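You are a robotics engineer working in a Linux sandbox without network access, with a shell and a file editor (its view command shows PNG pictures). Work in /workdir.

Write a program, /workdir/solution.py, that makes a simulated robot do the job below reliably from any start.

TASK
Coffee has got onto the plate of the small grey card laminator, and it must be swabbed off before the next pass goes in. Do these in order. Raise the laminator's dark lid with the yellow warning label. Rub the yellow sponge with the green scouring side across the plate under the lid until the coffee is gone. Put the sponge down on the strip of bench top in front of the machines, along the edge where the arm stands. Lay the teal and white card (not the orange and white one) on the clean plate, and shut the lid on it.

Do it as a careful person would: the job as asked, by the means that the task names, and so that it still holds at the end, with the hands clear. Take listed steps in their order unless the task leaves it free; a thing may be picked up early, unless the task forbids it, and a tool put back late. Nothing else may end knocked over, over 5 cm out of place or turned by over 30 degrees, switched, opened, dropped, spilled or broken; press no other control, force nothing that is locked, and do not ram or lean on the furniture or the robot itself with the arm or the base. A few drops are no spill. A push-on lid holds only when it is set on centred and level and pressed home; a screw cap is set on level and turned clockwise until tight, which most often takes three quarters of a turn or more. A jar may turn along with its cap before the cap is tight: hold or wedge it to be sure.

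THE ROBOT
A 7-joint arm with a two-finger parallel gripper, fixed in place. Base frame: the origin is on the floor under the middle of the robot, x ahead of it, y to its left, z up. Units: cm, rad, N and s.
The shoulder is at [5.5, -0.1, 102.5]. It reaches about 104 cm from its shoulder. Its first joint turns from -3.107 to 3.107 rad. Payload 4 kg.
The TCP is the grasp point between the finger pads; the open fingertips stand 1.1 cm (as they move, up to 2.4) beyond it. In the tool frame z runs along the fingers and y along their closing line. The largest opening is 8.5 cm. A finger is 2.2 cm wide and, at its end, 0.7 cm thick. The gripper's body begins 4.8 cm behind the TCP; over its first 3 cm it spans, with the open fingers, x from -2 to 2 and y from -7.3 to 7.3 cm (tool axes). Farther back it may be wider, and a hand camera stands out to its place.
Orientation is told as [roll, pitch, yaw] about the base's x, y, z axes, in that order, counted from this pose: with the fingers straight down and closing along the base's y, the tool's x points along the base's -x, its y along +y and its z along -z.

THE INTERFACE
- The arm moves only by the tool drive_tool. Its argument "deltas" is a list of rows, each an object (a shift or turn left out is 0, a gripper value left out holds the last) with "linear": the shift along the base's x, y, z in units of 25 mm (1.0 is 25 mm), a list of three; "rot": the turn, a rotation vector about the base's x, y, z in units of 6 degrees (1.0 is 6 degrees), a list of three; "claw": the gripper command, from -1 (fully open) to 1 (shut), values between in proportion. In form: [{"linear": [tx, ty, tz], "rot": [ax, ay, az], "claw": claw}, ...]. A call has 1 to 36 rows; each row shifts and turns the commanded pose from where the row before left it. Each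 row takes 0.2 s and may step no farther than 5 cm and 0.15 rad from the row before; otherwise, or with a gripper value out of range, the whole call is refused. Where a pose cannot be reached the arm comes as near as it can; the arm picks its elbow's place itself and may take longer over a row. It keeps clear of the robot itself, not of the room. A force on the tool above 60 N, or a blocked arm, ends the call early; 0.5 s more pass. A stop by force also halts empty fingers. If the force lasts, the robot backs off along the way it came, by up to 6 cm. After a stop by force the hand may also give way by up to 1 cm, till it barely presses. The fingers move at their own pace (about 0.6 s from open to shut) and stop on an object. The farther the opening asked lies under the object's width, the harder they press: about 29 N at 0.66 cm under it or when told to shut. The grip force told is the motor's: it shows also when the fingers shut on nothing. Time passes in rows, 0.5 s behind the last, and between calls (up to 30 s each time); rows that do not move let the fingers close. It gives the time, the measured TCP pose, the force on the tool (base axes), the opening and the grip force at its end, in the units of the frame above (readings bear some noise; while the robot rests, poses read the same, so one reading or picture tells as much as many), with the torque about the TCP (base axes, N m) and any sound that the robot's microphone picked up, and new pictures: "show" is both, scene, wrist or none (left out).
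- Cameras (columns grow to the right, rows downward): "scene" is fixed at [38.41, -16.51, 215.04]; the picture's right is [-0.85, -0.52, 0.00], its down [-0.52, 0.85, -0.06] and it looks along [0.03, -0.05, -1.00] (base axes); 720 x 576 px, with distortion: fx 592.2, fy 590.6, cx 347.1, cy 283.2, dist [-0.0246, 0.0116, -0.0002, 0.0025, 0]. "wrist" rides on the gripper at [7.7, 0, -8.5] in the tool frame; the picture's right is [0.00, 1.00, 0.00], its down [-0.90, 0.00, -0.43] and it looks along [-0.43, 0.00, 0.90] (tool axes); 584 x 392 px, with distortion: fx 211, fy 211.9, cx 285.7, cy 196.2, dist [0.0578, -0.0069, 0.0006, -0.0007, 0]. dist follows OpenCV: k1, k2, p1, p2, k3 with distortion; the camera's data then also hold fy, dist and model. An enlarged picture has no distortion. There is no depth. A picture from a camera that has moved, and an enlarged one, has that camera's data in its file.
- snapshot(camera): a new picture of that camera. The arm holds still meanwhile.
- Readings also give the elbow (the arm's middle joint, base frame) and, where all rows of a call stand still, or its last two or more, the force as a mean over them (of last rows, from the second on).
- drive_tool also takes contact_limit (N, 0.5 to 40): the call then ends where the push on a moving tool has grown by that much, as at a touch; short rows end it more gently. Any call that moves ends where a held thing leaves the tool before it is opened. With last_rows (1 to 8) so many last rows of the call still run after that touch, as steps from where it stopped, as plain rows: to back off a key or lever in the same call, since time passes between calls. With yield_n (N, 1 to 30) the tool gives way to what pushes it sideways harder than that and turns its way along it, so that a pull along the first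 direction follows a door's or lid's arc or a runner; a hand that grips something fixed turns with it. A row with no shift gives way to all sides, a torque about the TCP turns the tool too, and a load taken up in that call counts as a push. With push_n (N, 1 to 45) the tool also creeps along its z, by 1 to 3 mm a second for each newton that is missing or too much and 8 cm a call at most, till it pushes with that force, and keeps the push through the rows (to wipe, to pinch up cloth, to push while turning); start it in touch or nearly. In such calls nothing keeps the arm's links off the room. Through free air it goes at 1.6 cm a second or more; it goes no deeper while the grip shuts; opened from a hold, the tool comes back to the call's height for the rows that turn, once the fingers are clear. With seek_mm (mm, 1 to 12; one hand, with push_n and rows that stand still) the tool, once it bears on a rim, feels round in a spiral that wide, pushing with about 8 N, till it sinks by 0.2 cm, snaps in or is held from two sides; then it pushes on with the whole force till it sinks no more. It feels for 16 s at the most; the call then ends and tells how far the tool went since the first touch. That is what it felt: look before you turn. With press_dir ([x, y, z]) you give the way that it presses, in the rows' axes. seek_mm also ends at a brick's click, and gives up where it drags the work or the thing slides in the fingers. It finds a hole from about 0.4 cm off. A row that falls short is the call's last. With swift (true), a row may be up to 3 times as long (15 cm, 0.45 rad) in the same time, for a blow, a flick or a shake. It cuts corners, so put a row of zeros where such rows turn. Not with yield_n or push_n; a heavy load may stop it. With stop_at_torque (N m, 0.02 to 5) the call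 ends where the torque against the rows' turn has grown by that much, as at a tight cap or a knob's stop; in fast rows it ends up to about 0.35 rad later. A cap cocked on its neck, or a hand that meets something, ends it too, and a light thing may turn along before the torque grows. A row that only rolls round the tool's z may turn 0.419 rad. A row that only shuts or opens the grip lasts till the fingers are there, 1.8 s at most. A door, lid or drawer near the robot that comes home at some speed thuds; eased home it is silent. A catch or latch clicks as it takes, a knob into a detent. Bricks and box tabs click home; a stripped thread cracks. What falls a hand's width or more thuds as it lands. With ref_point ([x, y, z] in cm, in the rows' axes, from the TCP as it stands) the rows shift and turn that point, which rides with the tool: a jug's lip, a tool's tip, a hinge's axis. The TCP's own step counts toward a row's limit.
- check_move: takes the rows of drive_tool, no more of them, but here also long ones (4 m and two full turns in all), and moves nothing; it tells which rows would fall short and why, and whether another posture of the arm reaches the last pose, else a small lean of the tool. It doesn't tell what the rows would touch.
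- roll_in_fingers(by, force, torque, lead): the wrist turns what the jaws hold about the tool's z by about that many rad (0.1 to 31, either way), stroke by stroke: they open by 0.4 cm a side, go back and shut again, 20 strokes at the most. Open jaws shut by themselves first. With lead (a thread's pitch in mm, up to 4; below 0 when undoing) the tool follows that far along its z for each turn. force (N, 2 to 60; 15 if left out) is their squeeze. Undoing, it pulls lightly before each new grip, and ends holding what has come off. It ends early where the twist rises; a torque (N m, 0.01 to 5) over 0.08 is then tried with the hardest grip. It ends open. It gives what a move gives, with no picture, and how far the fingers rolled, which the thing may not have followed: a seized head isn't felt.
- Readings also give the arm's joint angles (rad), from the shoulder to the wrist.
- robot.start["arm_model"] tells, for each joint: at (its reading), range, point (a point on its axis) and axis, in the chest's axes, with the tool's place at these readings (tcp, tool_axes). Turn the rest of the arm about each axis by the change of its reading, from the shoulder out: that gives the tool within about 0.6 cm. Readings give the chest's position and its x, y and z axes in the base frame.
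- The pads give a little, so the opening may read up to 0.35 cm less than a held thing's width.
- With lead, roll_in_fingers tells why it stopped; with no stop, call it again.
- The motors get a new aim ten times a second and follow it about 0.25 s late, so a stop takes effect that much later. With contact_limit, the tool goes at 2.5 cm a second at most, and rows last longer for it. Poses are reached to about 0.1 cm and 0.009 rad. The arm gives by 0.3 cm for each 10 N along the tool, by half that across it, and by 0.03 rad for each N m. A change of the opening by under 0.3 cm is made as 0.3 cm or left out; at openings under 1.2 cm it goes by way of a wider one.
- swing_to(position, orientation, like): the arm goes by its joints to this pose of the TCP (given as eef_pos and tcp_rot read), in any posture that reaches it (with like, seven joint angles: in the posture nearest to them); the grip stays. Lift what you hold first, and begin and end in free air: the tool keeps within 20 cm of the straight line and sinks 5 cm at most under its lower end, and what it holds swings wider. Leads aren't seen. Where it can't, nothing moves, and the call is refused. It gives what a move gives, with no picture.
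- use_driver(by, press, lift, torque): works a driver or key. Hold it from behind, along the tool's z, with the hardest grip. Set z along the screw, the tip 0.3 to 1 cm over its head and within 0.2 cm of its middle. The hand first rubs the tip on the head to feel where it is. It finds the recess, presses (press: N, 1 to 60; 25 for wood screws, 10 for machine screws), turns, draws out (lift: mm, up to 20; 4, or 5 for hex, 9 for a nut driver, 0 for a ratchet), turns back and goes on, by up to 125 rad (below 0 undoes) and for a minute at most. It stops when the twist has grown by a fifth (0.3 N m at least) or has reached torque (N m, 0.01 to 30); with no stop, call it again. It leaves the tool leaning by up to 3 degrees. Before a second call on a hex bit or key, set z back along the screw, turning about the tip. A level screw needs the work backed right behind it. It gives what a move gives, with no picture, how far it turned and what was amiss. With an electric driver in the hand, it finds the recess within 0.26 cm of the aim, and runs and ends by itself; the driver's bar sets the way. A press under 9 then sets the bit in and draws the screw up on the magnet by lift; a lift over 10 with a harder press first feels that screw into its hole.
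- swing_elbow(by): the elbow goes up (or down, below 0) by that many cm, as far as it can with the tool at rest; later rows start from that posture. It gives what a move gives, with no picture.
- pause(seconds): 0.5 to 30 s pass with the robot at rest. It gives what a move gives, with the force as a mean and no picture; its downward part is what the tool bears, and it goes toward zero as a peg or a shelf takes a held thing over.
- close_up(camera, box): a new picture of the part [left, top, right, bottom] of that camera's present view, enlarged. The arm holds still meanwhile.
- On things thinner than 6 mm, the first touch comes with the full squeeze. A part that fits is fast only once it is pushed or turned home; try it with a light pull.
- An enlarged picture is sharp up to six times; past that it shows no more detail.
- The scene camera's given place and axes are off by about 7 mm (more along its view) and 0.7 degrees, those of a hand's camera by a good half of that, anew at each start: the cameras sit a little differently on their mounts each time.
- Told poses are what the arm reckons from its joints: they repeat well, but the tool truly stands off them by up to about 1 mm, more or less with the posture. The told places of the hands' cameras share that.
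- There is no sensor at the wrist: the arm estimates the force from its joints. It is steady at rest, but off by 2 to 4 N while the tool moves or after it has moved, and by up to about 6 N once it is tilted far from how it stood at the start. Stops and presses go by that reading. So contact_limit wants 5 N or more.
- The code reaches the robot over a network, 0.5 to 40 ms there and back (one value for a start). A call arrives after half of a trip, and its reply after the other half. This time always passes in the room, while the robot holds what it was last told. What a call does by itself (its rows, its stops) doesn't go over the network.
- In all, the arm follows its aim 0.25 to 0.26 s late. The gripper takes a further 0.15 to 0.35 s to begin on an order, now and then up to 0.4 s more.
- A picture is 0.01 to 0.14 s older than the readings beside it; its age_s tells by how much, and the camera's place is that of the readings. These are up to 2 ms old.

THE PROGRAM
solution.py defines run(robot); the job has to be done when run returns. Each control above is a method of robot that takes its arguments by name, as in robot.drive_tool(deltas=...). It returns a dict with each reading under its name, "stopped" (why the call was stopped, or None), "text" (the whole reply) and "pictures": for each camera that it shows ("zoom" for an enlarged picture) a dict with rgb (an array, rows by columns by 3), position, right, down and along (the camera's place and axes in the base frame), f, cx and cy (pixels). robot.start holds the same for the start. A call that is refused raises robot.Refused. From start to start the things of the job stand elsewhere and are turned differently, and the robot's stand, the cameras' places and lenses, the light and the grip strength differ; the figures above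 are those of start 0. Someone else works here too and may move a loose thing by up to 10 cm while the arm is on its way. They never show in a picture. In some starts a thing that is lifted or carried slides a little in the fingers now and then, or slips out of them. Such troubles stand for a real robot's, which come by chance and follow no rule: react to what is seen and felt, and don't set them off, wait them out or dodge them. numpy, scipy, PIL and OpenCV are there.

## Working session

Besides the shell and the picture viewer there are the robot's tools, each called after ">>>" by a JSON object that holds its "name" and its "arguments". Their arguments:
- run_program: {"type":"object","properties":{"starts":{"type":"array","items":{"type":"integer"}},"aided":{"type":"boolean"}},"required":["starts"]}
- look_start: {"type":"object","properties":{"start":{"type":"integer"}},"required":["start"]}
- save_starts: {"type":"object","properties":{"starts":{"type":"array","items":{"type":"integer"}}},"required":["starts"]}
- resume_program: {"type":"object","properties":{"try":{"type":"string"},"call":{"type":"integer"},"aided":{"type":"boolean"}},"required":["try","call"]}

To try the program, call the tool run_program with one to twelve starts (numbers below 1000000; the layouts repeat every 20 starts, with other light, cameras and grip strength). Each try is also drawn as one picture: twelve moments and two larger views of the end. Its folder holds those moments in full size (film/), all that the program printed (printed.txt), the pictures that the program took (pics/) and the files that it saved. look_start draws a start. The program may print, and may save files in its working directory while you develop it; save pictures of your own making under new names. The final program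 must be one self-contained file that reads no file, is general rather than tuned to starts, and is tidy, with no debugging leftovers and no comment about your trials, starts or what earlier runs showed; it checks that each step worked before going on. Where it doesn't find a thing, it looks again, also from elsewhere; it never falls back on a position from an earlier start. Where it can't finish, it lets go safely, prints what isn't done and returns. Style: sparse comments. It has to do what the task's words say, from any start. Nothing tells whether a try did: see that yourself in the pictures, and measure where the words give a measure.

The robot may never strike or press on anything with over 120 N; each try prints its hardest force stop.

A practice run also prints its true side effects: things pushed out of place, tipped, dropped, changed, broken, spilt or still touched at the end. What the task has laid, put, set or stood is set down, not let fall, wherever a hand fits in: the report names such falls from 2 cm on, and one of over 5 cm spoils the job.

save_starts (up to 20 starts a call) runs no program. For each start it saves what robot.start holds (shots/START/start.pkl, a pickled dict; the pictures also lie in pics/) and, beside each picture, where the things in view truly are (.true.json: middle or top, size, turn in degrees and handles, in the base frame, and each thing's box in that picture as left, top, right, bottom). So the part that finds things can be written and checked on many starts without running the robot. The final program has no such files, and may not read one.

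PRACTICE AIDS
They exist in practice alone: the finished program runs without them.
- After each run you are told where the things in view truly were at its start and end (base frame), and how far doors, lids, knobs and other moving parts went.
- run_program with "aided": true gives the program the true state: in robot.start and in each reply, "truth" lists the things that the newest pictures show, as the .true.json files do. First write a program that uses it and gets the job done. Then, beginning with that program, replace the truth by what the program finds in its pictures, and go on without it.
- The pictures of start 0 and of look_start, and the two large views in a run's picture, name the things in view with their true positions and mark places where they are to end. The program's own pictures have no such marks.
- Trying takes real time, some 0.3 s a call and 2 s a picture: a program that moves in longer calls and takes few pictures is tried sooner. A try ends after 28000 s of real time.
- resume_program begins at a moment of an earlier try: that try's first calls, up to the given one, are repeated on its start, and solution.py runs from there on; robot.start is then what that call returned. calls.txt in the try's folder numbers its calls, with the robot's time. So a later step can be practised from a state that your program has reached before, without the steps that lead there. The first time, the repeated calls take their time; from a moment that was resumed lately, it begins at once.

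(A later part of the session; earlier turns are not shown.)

```bash
cd /workdir && cat runs/008_start0/log.txt && cat runs/008_start0/calls.txt && ls runs/008_start0 runs/008_start0/pics && wc -l src/* && cat mk.sh
```

```text
 swing True [ -2.41 -15.94  18.74] q[-1.56  0.28 -0.02  1.84 -0.95  0.29  1.15] dq0.02 
 swing True [ -2.4  -15.93  18.76] q[-1.56  0.28 -0.02  1.84 -0.95  0.29  1.14] dq0.02 
 swing True [ -2.4  -15.94  18.76] q[-1.56  0.28 -0.02  1.84 -0.95  0.29  1.14] dq0.02 
 swing True [ -1.73 -15.28  26.71] q[-1.56  0.15 -0.02  1.84 -0.95  0.3   1.15] dq0.00 
1 8.8 s swing_to
2 9.8 s pause
3 9.8 s close_up
4 10.7 s drive_tool
5 11.8 s swing_to
6 12.8 s pause
7 12.8 s close_up
8 13.7 s drive_tool
9 14.8 s swing_to
10 15.8 s pause
11 15.8 s close_up
12 17.1 s swing_to
runs/008_start0:
calls.txt
film
film.png
log.txt
pics
printed.txt
solution.py

runs/008_start0/pics:
000_scene.json
000_scene.png
000_wrist.json
000_wrist.png
004_zoom.json
004_zoom.png
005_scene.json
005_scene.png
005_wrist.json
005_wrist.png
008_zoom.json
008_zoom.png
009_scene.json
009_scene.png
009_wrist.json
009_wrist.png
012_zoom.json
012_zoom.png
  121 src/1_head.py
  292 src/2_vision.py
  178 src/3_arm.py
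  138 src/4_eyes.py
  404 src/5_job.py
 1133 total
#!/bin/sh
# ./mk.sh -> clean solution ; ./mk.sh d -> with debug tail (writes log.txt)
cd /workdir; cat src/*.py > solution.py; [ -n "$1" ] && cat dev/tail.py >> solution.py; python3 -c "import ast;ast.parse(open('solution.py').read())"; wc -l solution.py
```

```bash
cd /workdir && cat src/1_head.py src/2_vision.py
```

```text
"""Raise the laminator's lid, swab its plate, lay the teal card on it and shut the lid.

Work is done in the laminator's frame: the origin is on the bench top under the middle of
the plate, x runs along the hinge toward the keys, y away from the bench's front edge, z up.
Lengths are in cm, angles in degrees, joint angles in rad. A pose is (position, axes).
"""
from collections import namedtuple
from itertools import islice, product

import cv2
import numpy as np
from scipy import ndimage
from scipy.optimize import least_squares, minimize
from scipy.spatial.transform import Rotation

USUAL_BENCH_HEIGHT = 88.0
EDGING = 1.5
STRIP_DEPTH = 13.0
PLATE, PLATE_Z = (11.0, 10.0), 5.5
HOUSING = ((-8.0, -9.5, 0.0), (18.0, 10.0, 6.0))
LID_SHUT = ((-6.6, -9.0, 0.0), (6.6, 8.0, 8.2))
LID_RAISED = ((-6.6, 4.6, 0.0), (6.6, 9.0, 24.0))
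HINGE = np.array([0.0, 7.0, 7.9])
TAB_RADIUS, TAB_DROP, TAB_WIDTH = 15.1, 0.4, 7.0
LID_OPEN = 93.0
LABEL = np.array([0.0, 0.0, 7.92])
KEY = np.array([12.28, -3.0, 5.7])
DISPLAY = np.array([12.28, 5.05, 5.45])
SPONGE = (9.0, 6.0, 3.2)
CARD, CARD_THICKNESS = (8.56, 5.4), 0.08
CARD_RADIUS = np.hypot(*CARD) / 2
CARD_DIAGONAL = np.degrees(np.arctan2(CARD[1], CARD[0]))

FULLY_OPEN = 8.5
HALF_FINGER = 1.1
HAND_CAMERA = np.array([7.7, 0.0, -8.5])
TOOL_DOWN = np.diag([-1.0, 1.0, -1.0])
UP = np.array([0.0, 0.0, 1.0])

Rect = namedtuple("Rect", "centre yaw size score")


class Unfinished(Exception):
    """A step could not be done."""


def turn(axis, degrees):
    return Rotation.from_euler(axis, degrees, degrees=True).as_matrix()


def fold(degrees, about=0.0):
    """The same line direction, within a quarter turn of `about`."""
    return (degrees - about + 90) % 180 - 90 + about


def hand(heading, lean, on_side=False):
    """Tool axes with the fingers leaning from straight down toward `heading` (0 is +y).

    They close level, camera on top; `on_side`, one finger lies under the other.
    """
    upright = np.array([[0.0, 1, 0], [1, 0, 0], [0, 0, -1]])
    return turn("z", heading) @ turn("x", lean) @ upright @ turn("z", 90 * on_side)


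def fingertip(opening):
    """How far the fingertips stand beyond the TCP; their links swing on an arc."""
    return np.sqrt(5.7 ** 2 - (opening / 2 - 0.55) ** 2) - 3.3


def shifted(pose, by):
    return pose[0] + by, pose[1]


def backed(pose, distance):
    return shifted(pose, -distance * pose[1][:, 2])


def between(start, end, step, angle):
    """Poses from just after `start` to `end`, at most `step` cm and `angle` rad apart."""
    shift = end[0] - start[0]
    spin = Rotation.from_matrix(end[1] @ start[1].T).as_rotvec()
    count = int(max(np.linalg.norm(shift) / step, np.linalg.norm(spin) / angle)) + 1
    return [(start[0] + shift * t, Rotation.from_rotvec(spin * t).as_matrix() @ start[1])
            for t in np.arange(1, count + 1) / count]


def hand_parts(opening):
    """Corner points, in the tool frame, of convex pieces that enclose the gripper."""
    half, tip = opening / 2, fingertip(opening)
    parts = [list(product((-3.8, 3.8), (-4.3, 4.3), (-7.5, -14))) +
             list(product((-2.2, 2.2), (-3.5, 3.5), (-4.8,)))]
    for side in (-1, 1):
        root = list(product((-1.4, 1.4), (side * half, side * (half + 1.5)), (tip - 3.4,)))
        parts.append(root + list(product((-1.1, 1.1), (side * half, side * (half + 0.8)), (tip,))))
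        parts.append(root + list(product((-2, 2), (side * half, side * (half + 3.2)), (tip - 5.4,))) +
                     list(product((-2, 2), (0, side * (6.3 + half / 4)), (-7.8,))))
    return [np.array(part, float) for part in parts]


class Frame:
    """A level frame that stands in the robot's base frame."""

    def __init__(self, origin=(0.0, 0.0, USUAL_BENCH_HEIGHT), yaw=0.0):
        self.origin, self.yaw, self.axes = np.array(origin, float), yaw, turn("z", yaw)

    def moved(self, shift, yaw):
        return Frame(self.origin + self.axes @ shift, self.yaw + yaw)

    def to_base(self, pose):
        return self.origin + self.axes @ pose[0], self.axes @ pose[1]

    def from_base(self, pose):
        return self.axes.T @ (pose[0] - self.origin), self.axes.T @ pose[1]

    def point(self, x, y):
        return self.origin + self.axes @ (x, y, 0)

    def inset(self, points):
        return (points - self.origin) @ self.axes[:, 1]


class View:
    """A picture with its camera's pose in a frame; `mount` corrects the told pose."""

    def __init__(self, picture, frame, mount=np.zeros(6), opening=None):
        self.picture, self.opening = picture, opening
        axes = np.column_stack([picture[name] for name in ("right", "down", "along")])
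        told = np.asarray(picture["position"], float)
        self.position, self.axes = frame.from_base(
            (told + axes @ mount[:3], axes @ Rotation.from_rotvec(mount[3:]).as_matrix()))

    def pixels(self, local):
        picture = self.picture
        depth = np.maximum(local[..., 2], 1e-3)
        x, y = np.clip(local[..., 0] / depth, -2, 2), np.clip(local[..., 1] / depth, -2, 2)
        k1, k2, p1, p2, k3 = picture.get("dist", np.zeros(5))
        r = x * x + y * y
        gain = 1 + r * (k1 + r * (k2 + r * k3))
        column = x * gain + 2 * p1 * x * y + p2 * (r + 2 * x * x)
        row = y * gain + p1 * (r + 2 * y * y) + 2 * p2 * x * y
        return np.stack([picture["cx"] + picture["f"] * column,
                         picture["cy"] + picture.get("fy", picture["f"]) * row], -1)

    def project(self, points):
        return self.pixels((points - self.position) @ self.axes)

    def unhidden(self):
        """Mask of the pixels that the gripper does not cover."""
        mask = np.ones(self.picture["rgb"].shape[:2], np.uint8)
        if self.opening is not None:
            camera_axes = np.array([[0, -0.902, -0.431], [1, 0, 0], [0, -0.431, 0.902]])
            for part in hand_parts(self.opening):
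                local = (part - HAND_CAMERA) @ camera_axes
                outline = self.pixels(local[local[:, 2] > 1]).astype(np.int32)
                cv2.fillConvexPoly(mask, cv2.convexHull(outline), 0)
            margin = 2 * int(0.025 * self.picture["f"]) + 1
            mask = cv2.erode(mask, np.ones((margin, margin), np.uint8))
        return mask


class Patch:
    """A level rectangle about `centre`, redrawn from a view as if seen from straight above."""

    def __init__(self, view, centre, half_x, half_y, cell):
        self.cell = cell
        self.corner = np.asarray(centre, float) - (half_x, half_y, 0)
        self.x, self.y = np.meshgrid(self.corner[0] + np.arange(0, 2 * half_x, cell),
                                     self.corner[1] + np.arange(0, 2 * half_y, cell))
        points = np.stack([self.x, self.y, np.full_like(self.x, self.corner[2])], -1)
        source = view.project(points).astype(np.float32)
        self.seen = cv2.remap(view.unhidden(), source, None, cv2.INTER_NEAREST) > 0
        self.rgb = 1 + cv2.remap(view.picture["rgb"].astype(np.float32), source, None,
                                 cv2.INTER_LINEAR, borderMode=cv2.BORDER_REPLICATE)
        self.red, self.green, self.blue = np.moveaxis(self.rgb, -1, 0)

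    def point(self, column, row):
        return self.corner + (column * self.cell, row * self.cell, 0)

    def smooth(self, field, length):
        return cv2.GaussianBlur(field.astype(np.float32), (0, 0), length / self.cell)

    def covered_by(self, rect, grow=0.0):
        cos, sin = np.cos(np.radians(rect.yaw)), np.sin(np.radians(rect.yaw))
        x, y = self.x - rect.centre[0], self.y - rect.centre[1]
        return ((abs(cos * x + sin * y) <= rect.size[0] / 2 + grow) &
                (abs(cos * y - sin * x) <= rect.size[1] / 2 + grow))

    def blobs(self, mask, least_area):
        """Rectangles round the mask's blobs, largest first; the score is the area."""
        outlines, _ = cv2.findContours((mask & self.seen).astype(np.uint8), cv2.RETR_LIST,
                                       cv2.CHAIN_APPROX_SIMPLE)
        found = []
        for outline in outlines:
            hull = cv2.convexHull(outline)
            moments = cv2.moments(hull)
            area = moments["m00"] * self.cell ** 2
            if area >= least_area:
                _, size, yaw = cv2.minAreaRect(hull)
                centre = self.point(moments["m10"] / moments["m00"], moments["m01"] / moments["m00"])
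                found.append(Rect(centre, fold(yaw + 90 * (size[0] < size[1])),
                                  (max(size) * self.cell, min(size) * self.cell), area))
        return sorted(found, key=lambda rect: -rect.score)

    def match(self, field, size, yaws=range(0, 180, 6)):
        """The rectangle of this size with `field` near 1 just inside it and near 0 just outside."""
        field = np.where(self.seen, np.clip(field, 0, 1) - 0.5, 0).astype(np.float32)
        reach = int((np.hypot(*size) / 2 + 0.8) / self.cell)
        y, x = np.mgrid[-reach:reach + 1, -reach:reach + 1] * self.cell
        starts = []
        for yaw in yaws:
            cos, sin = np.cos(np.radians(yaw)), np.sin(np.radians(yaw))
            out = np.maximum(abs(cos * x + sin * y) - size[0] / 2, abs(cos * y - sin * x) - size[1] / 2)
            inside, around = out < 0, (out >= 0) & (out < 0.6)
            kernel = inside / inside.sum() - 0.5 * around / around.sum()
            _, peak, _, place = cv2.minMaxLoc(cv2.filter2D(field, -1, kernel, borderType=cv2.BORDER_CONSTANT))
            starts.append((peak, *self.point(*place)[:2], yaw))

        along = np.linspace(-0.88, 0.88, 24)
        normals = np.repeat([(1, 0), (-1, 0), (0, 1), (0, -1)], len(along), axis=0)
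        rim = (normals + abs(normals[:, ::-1]) * np.tile(along, 4)[:, None]) * size / 2
        soft = self.smooth(field, 0.12)

        def contrast(fit, gap):
            points = np.vstack([rim - gap * normals, rim + gap * normals]) @ turn("z", fit[2])[:2, :2].T
            cells = (points + fit[:2] - self.corner[:2]) / self.cell
            values = ndimage.map_coordinates(soft, cells.T[::-1], order=1)
            return values[:len(rim)].mean() - values[len(rim):].mean()

        start = np.array(max(starts)[1:])
        simplex = start + np.vstack([np.zeros(3), np.diag([0.15, 0.15, 2.5])])
        fit = minimize(lambda fit: -contrast(fit, 0.12), start, method="Nelder-Mead",
                       options={"initial_simplex": simplex, "xatol": 0.01, "fatol": 1e-4}).x
        return Rect(np.array([fit[0], fit[1], self.corner[2]]), fold(fit[2]), size, contrast(fit, 0.4))

    def yellowness(self):
        return (np.minimum(self.red, self.green) - self.blue) / self.rgb.max(-1)

    def greenness(self):
        return (self.green - np.maximum(self.red, 1.5 * self.blue - 0.5 * self.red)) / (self.green + 10)

    def tealness(self):
        return (np.minimum(self.green, 1.25 * self.blue) - np.maximum(self.red, 0.85 * self.blue)) / (self.green + 20)

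    def bare_bench(self):
        red, green, blue = np.moveaxis(self.smooth(self.rgb, 0.2), -1, 0)
        return self.seen & (red > 1.17 * green) & (abs(green - blue) < 0.42 * (red - blue))


def find_laminator(picture, opening=None):
    """Rough frame of the shut laminator: a yellow bar on dark grey with a green key beside it."""
    bench = Frame()
    view = View(picture, bench, opening=opening)
    wide = Patch(view, LABEL[2] * UP, 110, 110, 0.25)
    best, best_score = None, 0.0
    for level in (0.15, 0.25, 0.35):
        for bar in wide.blobs((wide.yellowness() > level) & (wide.green > 0.72 * wide.red), 4):
            if not (5.5 < bar.size[0] < 8.6 and bar.size[1] < 3):
                continue
            for yaw in (bar.yaw, bar.yaw + 180):
                frame = bench.moved(bar.centre - turn("z", yaw) @ LABEL, yaw)
                near = View(picture, frame, opening=opening)
                lid, keys = Patch(near, LABEL, 5, 5, 0.2), Patch(near, KEY, 5, 5, 0.1)
                ground = np.median(lid.rgb, axis=(0, 1))
                green = keys.blobs(keys.greenness() > 0.1, 3)
                if not green or green[0].score > 16 or np.ptp(ground) > 0.35 * ground.max():
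                    continue
                score = 2.5 - np.linalg.norm(green[0].centre - KEY)
                if score > best_score:
                    seen, known = green[0].centre - LABEL, KEY - LABEL
                    twist = np.degrees(np.arctan2(seen[1], seen[0]) - np.arctan2(known[1], known[0]))
                    best, best_score = frame.moved(np.zeros(3), twist), score
    return best


def find_landmarks(view, slack, lid_raised):
    """(known point, pixel) of the key, the display and the label or plate, where wholly in view."""
    def dark_line(patch):
        light = patch.smooth(patch.green, 0.04)
        return light < 0.72 * ndimage.grey_closing(ndimage.grey_opening(light, 5), int(0.7 / patch.cell))

    def dark_field(patch):
        light = patch.smooth(patch.blue, 0.04)
        return light < 0.66 * np.median(Patch(view, (DISPLAY + KEY) / 2, 4, 4, 0.2).blue)

    marks = [(KEY, (3.7, 2.4), lambda patch: patch.smooth(patch.greenness(), 0.04) > 0.15),
             (DISPLAY, (6.5, 2.7), dark_line),
             (PLATE_Z * UP, PLATE, dark_field) if lid_raised else
             (LABEL, (7.0, 1.6), lambda patch: patch.smooth(patch.yellowness(), 0.04) > 0.25)]
    sightings = []
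    for point, size, mask in marks:
        patch = Patch(view, point, size[0] / 2 + slack, size[1] / 2 + slack, 0.04)
        for blob in patch.blobs(mask(patch), 0.7 * size[0] * size[1]):
            if (np.abs(np.subtract(blob.size, size)).max() < 0.35 + 0.08 * slack
                    and patch.seen[patch.covered_by(blob, 0.1)].all()):
                sightings.append((point, view.project(blob.centre)))
                break
    return sightings


def fit_frame(sightings, frame, mount, calibrate):
    """Frame, camera mount and misses in cm that best explain (picture, point, pixel) sightings."""
    spread = np.array([20, 20, 5, 30, 0.3, 0.3, 0.4, 0.006, 0.006, 0.006])
    free = np.arange(10) if calibrate else np.array([0, 1, 3])

    def unpack(values):
        change = np.zeros(10)
        change[free] = values * spread[free]
        return frame.moved(change[:3], change[3]), change[4:] if calibrate else mount

    def misses(values):
        views = [View(picture, *unpack(values)) for picture, _, _ in sightings]
        return np.array([(view.project(point) - pixel) * np.linalg.norm(point - view.position) / picture["f"]
                         for view, (picture, point, pixel) in zip(views, sightings)])

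    def costs(values):
        scaled = misses(values).ravel() / 0.02
        return np.concatenate([scaled / (1 + (scaled / 2) ** 2) ** 0.25, values])

    values = least_squares(costs, np.zeros(len(free))).x
    return (*unpack(values), np.linalg.norm(misses(values), axis=1))


def find_edge(view, centre, half_x, half_y):
    """Pose on the line where the red top meets the wooden edging, y inward; or None."""
    patch = Patch(view, (centre[0], centre[1], 0), half_x, half_y, 0.1)
    wood = patch.smooth((patch.green - patch.blue) * patch.seen, 0.07)
    band = ndimage.uniform_filter1d(wood, 7, axis=0)
    bare = ndimage.uniform_filter1d(patch.bare_bench().astype(float), 15, axis=0)
    level = np.median(patch.red[patch.seen]) if patch.seen.any() else np.inf
    likely = ((np.roll(bare, -14, 0) > 0.8) & np.roll(patch.seen, 10, 0) &
              (np.roll(band, 6, 0) - np.roll(band, -6, 0) > 0.2 * level))
    likely[:12] = likely[-15:] = False
    drop = -np.gradient(wood, axis=0) * likely
    columns = np.flatnonzero(drop.max(0) > 0)
    if len(columns) < 60:
        return None
    x, y = patch.x[0, columns] - centre[0], patch.y[drop.argmax(0)[columns], 0]
    picks = np.linspace(0, len(x) - 1, 14).astype(int)
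    lines = [np.polyfit(x[[a, b]], y[[a, b]], 1) for a in picks for b in picks if a < b]
    agree = max((abs(np.polyval(line, x) - y) < 0.2 for line in lines), key=np.sum)
    slope, middle = np.polyfit(x[agree], y[agree], 1)
    if agree.sum() < 60 or abs(slope) > 0.7:
        return None
    return np.array([centre[0], middle, 0.0]), turn("z", np.degrees(np.arctan(slope)))


def on_laminator(point):
    return all(low < value < high for low, value, high in zip(HOUSING[0], point[:2], HOUSING[1]))


def find_lying(view, centre, half_x, half_y, height, seeds, match):
    """The best match that starts from a blob of `seeds`, on the bench or on the laminator."""
    found = []
    for support in (0.0, PLATE_Z):
        wide = Patch(view, (centre[0], centre[1], support + height), half_x, half_y, 0.2)
        for blob in wide.blobs(seeds(wide), 8)[:3]:
            patch = Patch(view, blob.centre, 9, 9, 0.08)
            seed = seeds(patch) & patch.covered_by(blob) & patch.seen
            rect = match(patch, seed) if seed.any() else None
            if rect and on_laminator(rect.centre) == (support > 0):
                found.append(rect)
    return max(found, key=lambda rect: rect.score, default=None)


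def find_sponge(view, centre, half_x, half_y):
    def match(patch, seed):
        green = patch.greenness()
        rect = patch.match(green / np.median(green[seed]), SPONGE[:2])
        return rect if rect.score > 0.55 else None

    return find_lying(view, centre, half_x, half_y, SPONGE[2],
                      lambda patch: patch.smooth(patch.greenness(), 0.2) > 0.14, match)


def card_field(patch):
    """Near 1 on teal and on white, near 0 on what lies round a card in the patch's middle."""
    outer = np.hypot(patch.x - patch.x.mean(), patch.y - patch.y.mean()) > 6
    ground = np.percentile(patch.blue[outer], 70)
    white = max(np.percentile(patch.blue[~outer], 97), ground + 25)
    return np.clip(patch.tealness() / 0.15, 0, 1) + np.clip((patch.blue - ground) / (white - ground), 0, 1)


def find_card(view, centre, half_x, half_y):
    def match(patch, seed):
        rect = patch.match(card_field(patch), CARD)
        return rect if rect.score > 0.6 and seed[patch.covered_by(rect)].mean() > 0.2 else None

    return find_lying(view, centre, half_x, half_y, CARD_THICKNESS,
                      lambda patch: patch.smooth(patch.tealness(), 0.2) > 0.06, match)


def coffee_area(view):
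    """Square cm of the plate that are browner than the rest of it."""
    patch = Patch(view, PLATE_Z * UP, PLATE[0] / 2 - 0.25, PLATE[1] / 2 - 0.25, 0.04)
    tint = np.log(patch.smooth(patch.red, 0.07) / patch.smooth(patch.blue, 0.07))
    return np.count_nonzero((tint > np.percentile(tint, 25) + 0.25) | ~patch.seen) * patch.cell ** 2


def room_map(patch, edge, occupied):
    """A function that gives, for points, their distance from the nearest thing on the bench."""
    on_top = edge.inset(np.stack([patch.x, patch.y, np.zeros_like(patch.x)], -1)) > 1.2
    things = ndimage.binary_opening(occupied & on_top, np.ones((4, 4)))
    things[-1] = True
    distance = ndimage.distance_transform_edt(~things) * patch.cell
    return lambda points: ndimage.map_coordinates(
        distance, ((points - patch.corner) / patch.cell).T[1::-1], order=1, mode="nearest")


def same_place(found, expected, tolerance):
    return bool(found and np.linalg.norm(found.centre - expected.centre) < tolerance
                and abs(fold(found.yaw - expected.yaw)) < 7)
```

```bash
cd /workdir && cat src/3_arm.py src/4_eyes.py
```

```text
class Kinematics:
    """The arm's joints, from the model that the robot gives; poses are in the base frame."""

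    LENGTH = 30.0

    def __init__(self, start):
        model, chest = start["arm_model"], np.array(start["chest axes"])
        self.zero, self.limits = np.array(model["at"]), np.array(model["range"])
        self.points = np.array(model["point"]) @ chest + start["chest position"]
        self.axes = np.array(model["axis"]) @ chest
        self.tcp = np.array(model["tcp"]) @ chest + start["chest position"]
        self.tool = (np.array(model["tool_axes"]) @ chest).T
        self.shoulder = self.points[1]

    def forward(self, joints):
        """The tool's pose and Jacobian."""
        rotation, shift, points, axes = np.eye(3), np.zeros(3), [], []
        turns = Rotation.from_rotvec(self.axes * (joints - self.zero)[:, None]).as_matrix()
        for point, axis, matrix in zip(self.points, self.axes, turns):
            points.append(rotation @ point + shift)
            axes.append(rotation @ axis)
            shift, rotation = shift + rotation @ (point - matrix @ point), rotation @ matrix
        tcp = rotation @ self.tcp + shift
        return (tcp, rotation @ self.tool), np.hstack([np.cross(axes, tcp - points) / self.LENGTH, axes]).T

    def solve(self, pose, joints, rounds, keep_swivel=False):
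        """Joints for the pose by least joint motion, as the arm itself moves; None if out of reach."""
        for _ in range(rounds):
            (tcp, axes), jacobian = self.forward(joints)
            error = np.append((pose[0] - tcp) / self.LENGTH, Rotation.from_matrix(pose[1] @ axes.T).as_rotvec())
            if abs(error).max() < 1e-3:
                return joints
            if keep_swivel:
                jacobian[:, 2] = 0
            change = jacobian.T @ np.linalg.solve(jacobian @ jacobian.T + 2e-4 * np.eye(6), error)
            joints = joints + change / max(1, abs(change).max() / 0.4)
            joints[3] = max(joints[3], self.limits[3, 0])
        return None

    def postures(self, pose):
        """Elbow-up postures that reach the pose."""
        wrist = pose[0] - np.linalg.norm(self.tcp - self.points[5]) * pose[1][:, 2] - self.shoulder
        for swivel in (0.0, -0.4, 0.4, -0.8, 0.8):
            guess = np.array([np.arctan2(wrist[1], wrist[0]) + 0.6 * swivel, 0.6, swivel, 1.4, -0.3, 1.0, 0.0])
            joints = self.solve(pose, guess, 50, keep_swivel=True)
            if joints is not None:
                if joints[5] < 0:
                    joints[4:] = joints[4] + np.pi, -joints[5], joints[6] + np.pi
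                yield (joints + np.pi) % (2 * np.pi) - np.pi

    def leeway(self, joints, poses):
        """How near any joint comes to its end on straight moves through the poses."""
        track, last = [joints], self.forward(joints)[0]
        for pose in poses:
            for waypoint in between(last, pose, 2.5, 0.08):
                joints = self.solve(waypoint, joints, 8)
                if joints is None:
                    return -np.inf
                track.append(joints)
            last = pose
        return min(np.min(track - self.limits[:, 0]), np.min(self.limits[:, 1] - track))


class Arm:
    """Moves the tool by poses of `frame`, and keeps track of the pose last commanded."""

    def __init__(self, robot):
        self.robot, self.reply = robot, robot.start
        self.model = Kinematics(robot.start)
        self.frame, self.obstacles = Frame(), []
        self.aim = self.sensed()

    def sensed(self):
        return (np.array(self.reply["eef_pos"], float),
                Rotation.from_euler("xyz", self.reply["tcp_rot"]).as_matrix() @ TOOL_DOWN)

    @property
    def pose(self):
        return self.frame.from_base(self.sensed())

    @property
    def joints(self):
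        return np.array(self.reply["joint angles"], float)

    @property
    def opening(self):
        return float(np.clip(self.reply["width"], 0, FULLY_OPEN))

    def bearing(self, point):
        """The heading from the shoulder toward the point."""
        way = point - self.frame.from_base((self.model.shoulder, np.eye(3)))[0]
        return np.degrees(np.arctan2(-way[0], way[1]))

    def grip(self, opening):
        self.reply = self.robot.drive_tool(deltas=[{"claw": float(1 - 2 * opening / FULLY_OPEN)}])

    def rest(self, seconds=0.5):
        self.reply = self.robot.pause(seconds=seconds)

    def move(self, *poses, step=3.0, angle=0.12, limit=None):
        """Go straight through the poses; False if the arm was stopped or fell short."""
        path = [self.aim]
        for pose in poses:
            path += between(path[-1], self.frame.to_base(pose), step, angle)
        options = {"contact_limit": limit} if limit else {}
        for first in range(0, len(path) - 1, 36):
            legs = list(zip(path[first:first + 36], path[first + 1:first + 37]))
            rows = [{"linear": ((end[0] - start[0]) / 2.5).tolist(),
                     "rot": (Rotation.from_matrix(end[1] @ start[1].T).as_rotvec(degrees=True) / 6).tolist()}
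                    for start, end in legs]
            self.reply = self.robot.drive_tool(deltas=rows, **options)
            self.aim, sensed = legs[-1][1], self.sensed()
            if self.reply["stopped"]:
                self.aim = min((pose for leg in legs for pose in between(*leg, 0.03, 0.003)), key=lambda pose:
                               np.sum((pose[0] - sensed[0]) ** 2) + 30 * np.sum((pose[1] - sensed[1]) ** 2))
            astray = np.linalg.norm(self.aim[0] - sensed[0]) > 1.2
            if astray:
                self.aim = sensed
            if astray or self.reply["stopped"]:
                return False
        return True

    def can_follow(self, poses):
        return self.model.leeway(self.joints, [self.frame.to_base(pose) for pose in poses]) > 0.08

    def clearance(self, pose, floor, opening):
        """Least distance of the hand, its camera and the wrist from the obstacles and above `floor`."""
        extras = (list(product((5.0, 10.5), (-2.2, 2.2), (-7.5, -12.0))) +
                  list(product((-4.0, 4.0), (-4.0, 4.0), (-19.0, -25.0, -31.0))))
        points = np.vstack(hand_parts(opening) + [extras]) @ pose[1].T + pose[0]
        gaps = [np.maximum(low - points, points - high).max(1).min() for low, high in self.obstacles]
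        return min(gaps + [points[:, 2].min() - floor])

    def swing_is_clear(self, start, end):
        gaps = [self.clearance(self.frame.from_base(self.model.forward(joints)[0]), SPONGE[2], self.opening)
                for joints in np.linspace(start, end, 25)]
        return min(gaps) > min(3.0, gaps[0], gaps[-1]) - 0.5

    def raised(self, joints):
        """The posture with the shoulder drawn back until the hand is well above everything."""
        for _ in range(20):
            if self.clearance(self.frame.from_base(self.model.forward(joints)[0]), 16.0, FULLY_OPEN) > 8.0:
                break
            joints = joints - 0.04 * np.eye(7)[1]
        return joints

    def swing(self, joints, target=None):
        """Go by the joints, over the top if the direct way is not clear; `target` is the exact pose."""
        above_here, above_there = self.raised(self.joints), self.raised(joints)
        for stops in ([joints], [above_there, joints], [above_here, joints], [above_here, above_there, joints]):
            if not all(map(self.swing_is_clear, [self.joints] + stops, stops)):
                continue
            try:
                for stop in stops:
                    pose = target if target and stop is joints else self.model.forward(stop)[0]
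                    self.reply = self.robot.swing_to(
                        position=pose[0].tolist(), like=stop.tolist(),
                        orientation=Rotation.from_matrix(pose[1] @ TOOL_DOWN).as_euler("xyz").tolist())
                    self.aim = self.sensed() if self.reply["stopped"] else pose
                    if self.reply["stopped"]:
                        return False
                return True
            except self.robot.Refused:
                continue
        return False

    def postures_for(self, route):
        """Postures at the route's first pose from which the rest can be followed, best first."""
        poses = [self.frame.to_base(pose) for pose in route]
        rated = [(self.model.leeway(joints, poses[1:]), joints) for joints in self.model.postures(poses[0])]
        rated.sort(key=lambda item: 0.1 * abs(item[1][2]) - min(item[0], 0.45))
        return [joints for leeway, joints in rated if leeway > 0.1]

    def begin(self, route):
        """Swing to the route's first pose, in a posture that suits all of it."""
        return any(self.swing(joints, self.frame.to_base(route[0])) for joints in self.postures_for(route))


class Eyes:
    """Takes pictures, and keeps the arm's frame and the cameras true to the laminator."""

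    def __init__(self, robot, arm):
        self.robot, self.arm = robot, arm
        self.mount, self.scene_error, self.edge_in_base = np.zeros(6), np.zeros(3), None
        first, (tcp, axes) = View(robot.start["pictures"]["wrist"], Frame(np.zeros(3))), arm.sensed()
        self.lens, self.camera_on_tool = first, (axes.T @ (first.position - tcp), axes.T @ first.axes)

    @property
    def edge(self):
        """The bench's front edge as a frame within the laminator's."""
        point, axes = self.arm.frame.from_base(self.edge_in_base)
        return Frame(point - axes[:, 0] * (point @ axes[:, 0]), np.degrees(np.arctan2(axes[1, 0], axes[0, 0])))

    def look(self, centre, radius):
        """The hand camera's view from where it is, enlarged to a ball about `centre`."""
        self.arm.rest()
        (tcp, axes), (offset, camera_axes) = self.arm.pose, self.camera_on_tool
        local = ((centre - tcp) @ axes - offset) @ camera_axes
        height, width = self.lens.picture["rgb"].shape[:2]
        middle, half = self.lens.pixels(local), radius * self.lens.picture["f"] / max(local[2], 1.0)
        box = np.clip(np.append(middle - half, middle + half), 0, (width, height) * 2).astype(int)
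        if min(box[2:] - box[:2]) < 30 or box[2] - box[0] > 0.8 * width:
            picture = self.robot.snapshot(camera="wrist")["pictures"]["wrist"]
        else:
            picture = self.robot.close_up(camera="wrist", box=box.tolist())["pictures"]["zoom"]
        return View(picture, self.arm.frame, self.mount, self.arm.opening)

    def overhead(self):
        view = View(self.robot.snapshot(camera="scene")["pictures"]["scene"], self.arm.frame)
        view.position = view.position - self.arm.frame.axes.T @ self.scene_error
        return view

    @staticmethod
    def viewpoint(target, distance, heading, lean):
        """The pose from which the target shows clear above the fingers."""
        axes = hand(heading, lean)
        return target - axes @ (HAND_CAMERA + distance * np.array([-0.18, 0, 0.984])), axes

    def views(self, target, distance, radius, stances):
        """Views of the target from each (heading, lean) that the arm can take."""
        for heading, lean in stances:
            pose = self.viewpoint(target, distance, heading, lean)
            if self.arm.clearance(pose, SPONGE[2], FULLY_OPEN) > 1.5 and self.arm.begin([pose]):
                yield self.look(target, radius)

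    def bench_views(self, target, distance, radius):
        bearing = self.arm.bearing(target)
        stances = [(bearing + 15, 25), (bearing - 45, 30), (bearing, 5), (bearing, 45), (bearing + 60, 25)]
        return islice(self.views(target, distance, radius, stances), 3)

    def spot_laminator(self, pictures):
        """Take the rough frame from either camera; swing the arm aside if neither shows it."""
        first_joint = self.arm.joints[0]
        for aside in (0.0, 0.8, -0.8, 1.6):
            if aside:
                self.arm.swing(np.append(np.clip(first_joint + aside, -3, 3), self.arm.raised(self.arm.joints)[1:]))
            if aside or not pictures:
                pictures = self.robot.drive_tool(deltas=[{}], show="both")["pictures"]
            from_above = find_laminator(pictures["scene"])
            frame = from_above or find_laminator(pictures["wrist"], self.arm.opening)
            if frame:
                self.arm.frame, self.arm.obstacles = frame, [HOUSING, LID_SHUT]
                return from_above
        raise Unfinished("the laminator is not to be seen")

    def survey(self):
        """Measure the laminator's place and the hand camera's mount together, from several sides."""
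        middle = np.array([5.0, 0.0, 7.0])
        for pictures in (self.robot.start["pictures"], None, None):
            from_above, sightings = self.spot_laminator(pictures), []
            for distance, heading, lean in ((30, -25, 50), (19, -70, 48), (19, -30, 45), (18, 5, 54), (19, 0, 72)):
                slack = 1.5 if len(sightings) > 1 else 5.0
                stances = [(heading, lean), (heading, lean + 12)]
                for view in islice(self.views(middle, distance, 11 + slack, stances), 1):
                    sightings += [(view.picture, *mark) for mark in find_landmarks(view, slack, False)]
                if len(sightings) > 1:
                    self.arm.frame, self.mount, misses = fit_frame(sightings, self.arm.frame, None, True)
            if len(sightings) >= 9 and np.percentile(misses, 75) < 0.1:
                if from_above:
                    self.scene_error = from_above.origin - self.arm.frame.origin
                return
        raise Unfinished("the laminator's place could not be measured")

    def realign(self, view, slack, lid_raised):
        """The view again, after the frame has followed any shift of the laminator; None if not seen."""
        sightings = [(view.picture, *mark) for mark in find_landmarks(view, slack, lid_raised)]
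        if len(sightings) < 2:
            return None
        frame, _, misses = fit_frame(sightings, self.arm.frame, self.mount, False)
        if misses.max() > 0.25:
            return None
        if np.linalg.norm(frame.origin - self.arm.frame.origin) > (0.12 if len(sightings) > 2 else 0.4):
            self.arm.frame = frame
        return View(view.picture, self.arm.frame, self.mount, view.opening)

    def plate_views(self):
        """Views of the open laminator, with the frame made true to each."""
        for view in self.views(np.array([3.0, 0.0, PLATE_Z]), 21, 16, [(-15, 48), (-45, 55), (0, 62)]):
            view = self.realign(view, 2.0, True) or self.realign(view, 11.0, True)
            if view:
                yield view

    def note_edge(self, view, x, half_x):
        """Measure the bench's edge abreast of x; False if the view does not show it."""
        known = self.edge_in_base is not None
        centre = self.edge.point(x, 0) if known else (x, -30)
        edge = find_edge(view, centre, half_x, 6 if known else 20)
        if edge:
            self.edge_in_base = self.arm.frame.to_base(edge)
        return edge is not None

    def search(self, finder, near=None):
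        """A close measurement of a loose thing: first where it is expected, then along the bench."""
        def close_look(point):
            for view in self.plate_views() if on_laminator(point) else self.bench_views(point, 21, 15):
                thing = finder(view, point, 16, 16)
                if thing:
                    if not on_laminator(point):
                        self.note_edge(view, point[0], 14)
                    return thing
            return None

        thing = close_look(near) if near is not None else None
        for x, y in ((-8, -23), (10, -20), (-30, -24), (-14, -6), (-50, -24)):
            if thing:
                break
            for view in self.bench_views(np.array([x, y, 0.0]), 32, 60):
                if self.edge_in_base is None:
                    self.note_edge(view, x, 25)
                glimpse = finder(view, (x, y), 36, 30)
                thing = glimpse and close_look(glimpse.centre)
                if thing:
                    break
        return thing or close_look(PLATE_Z * UP)
```

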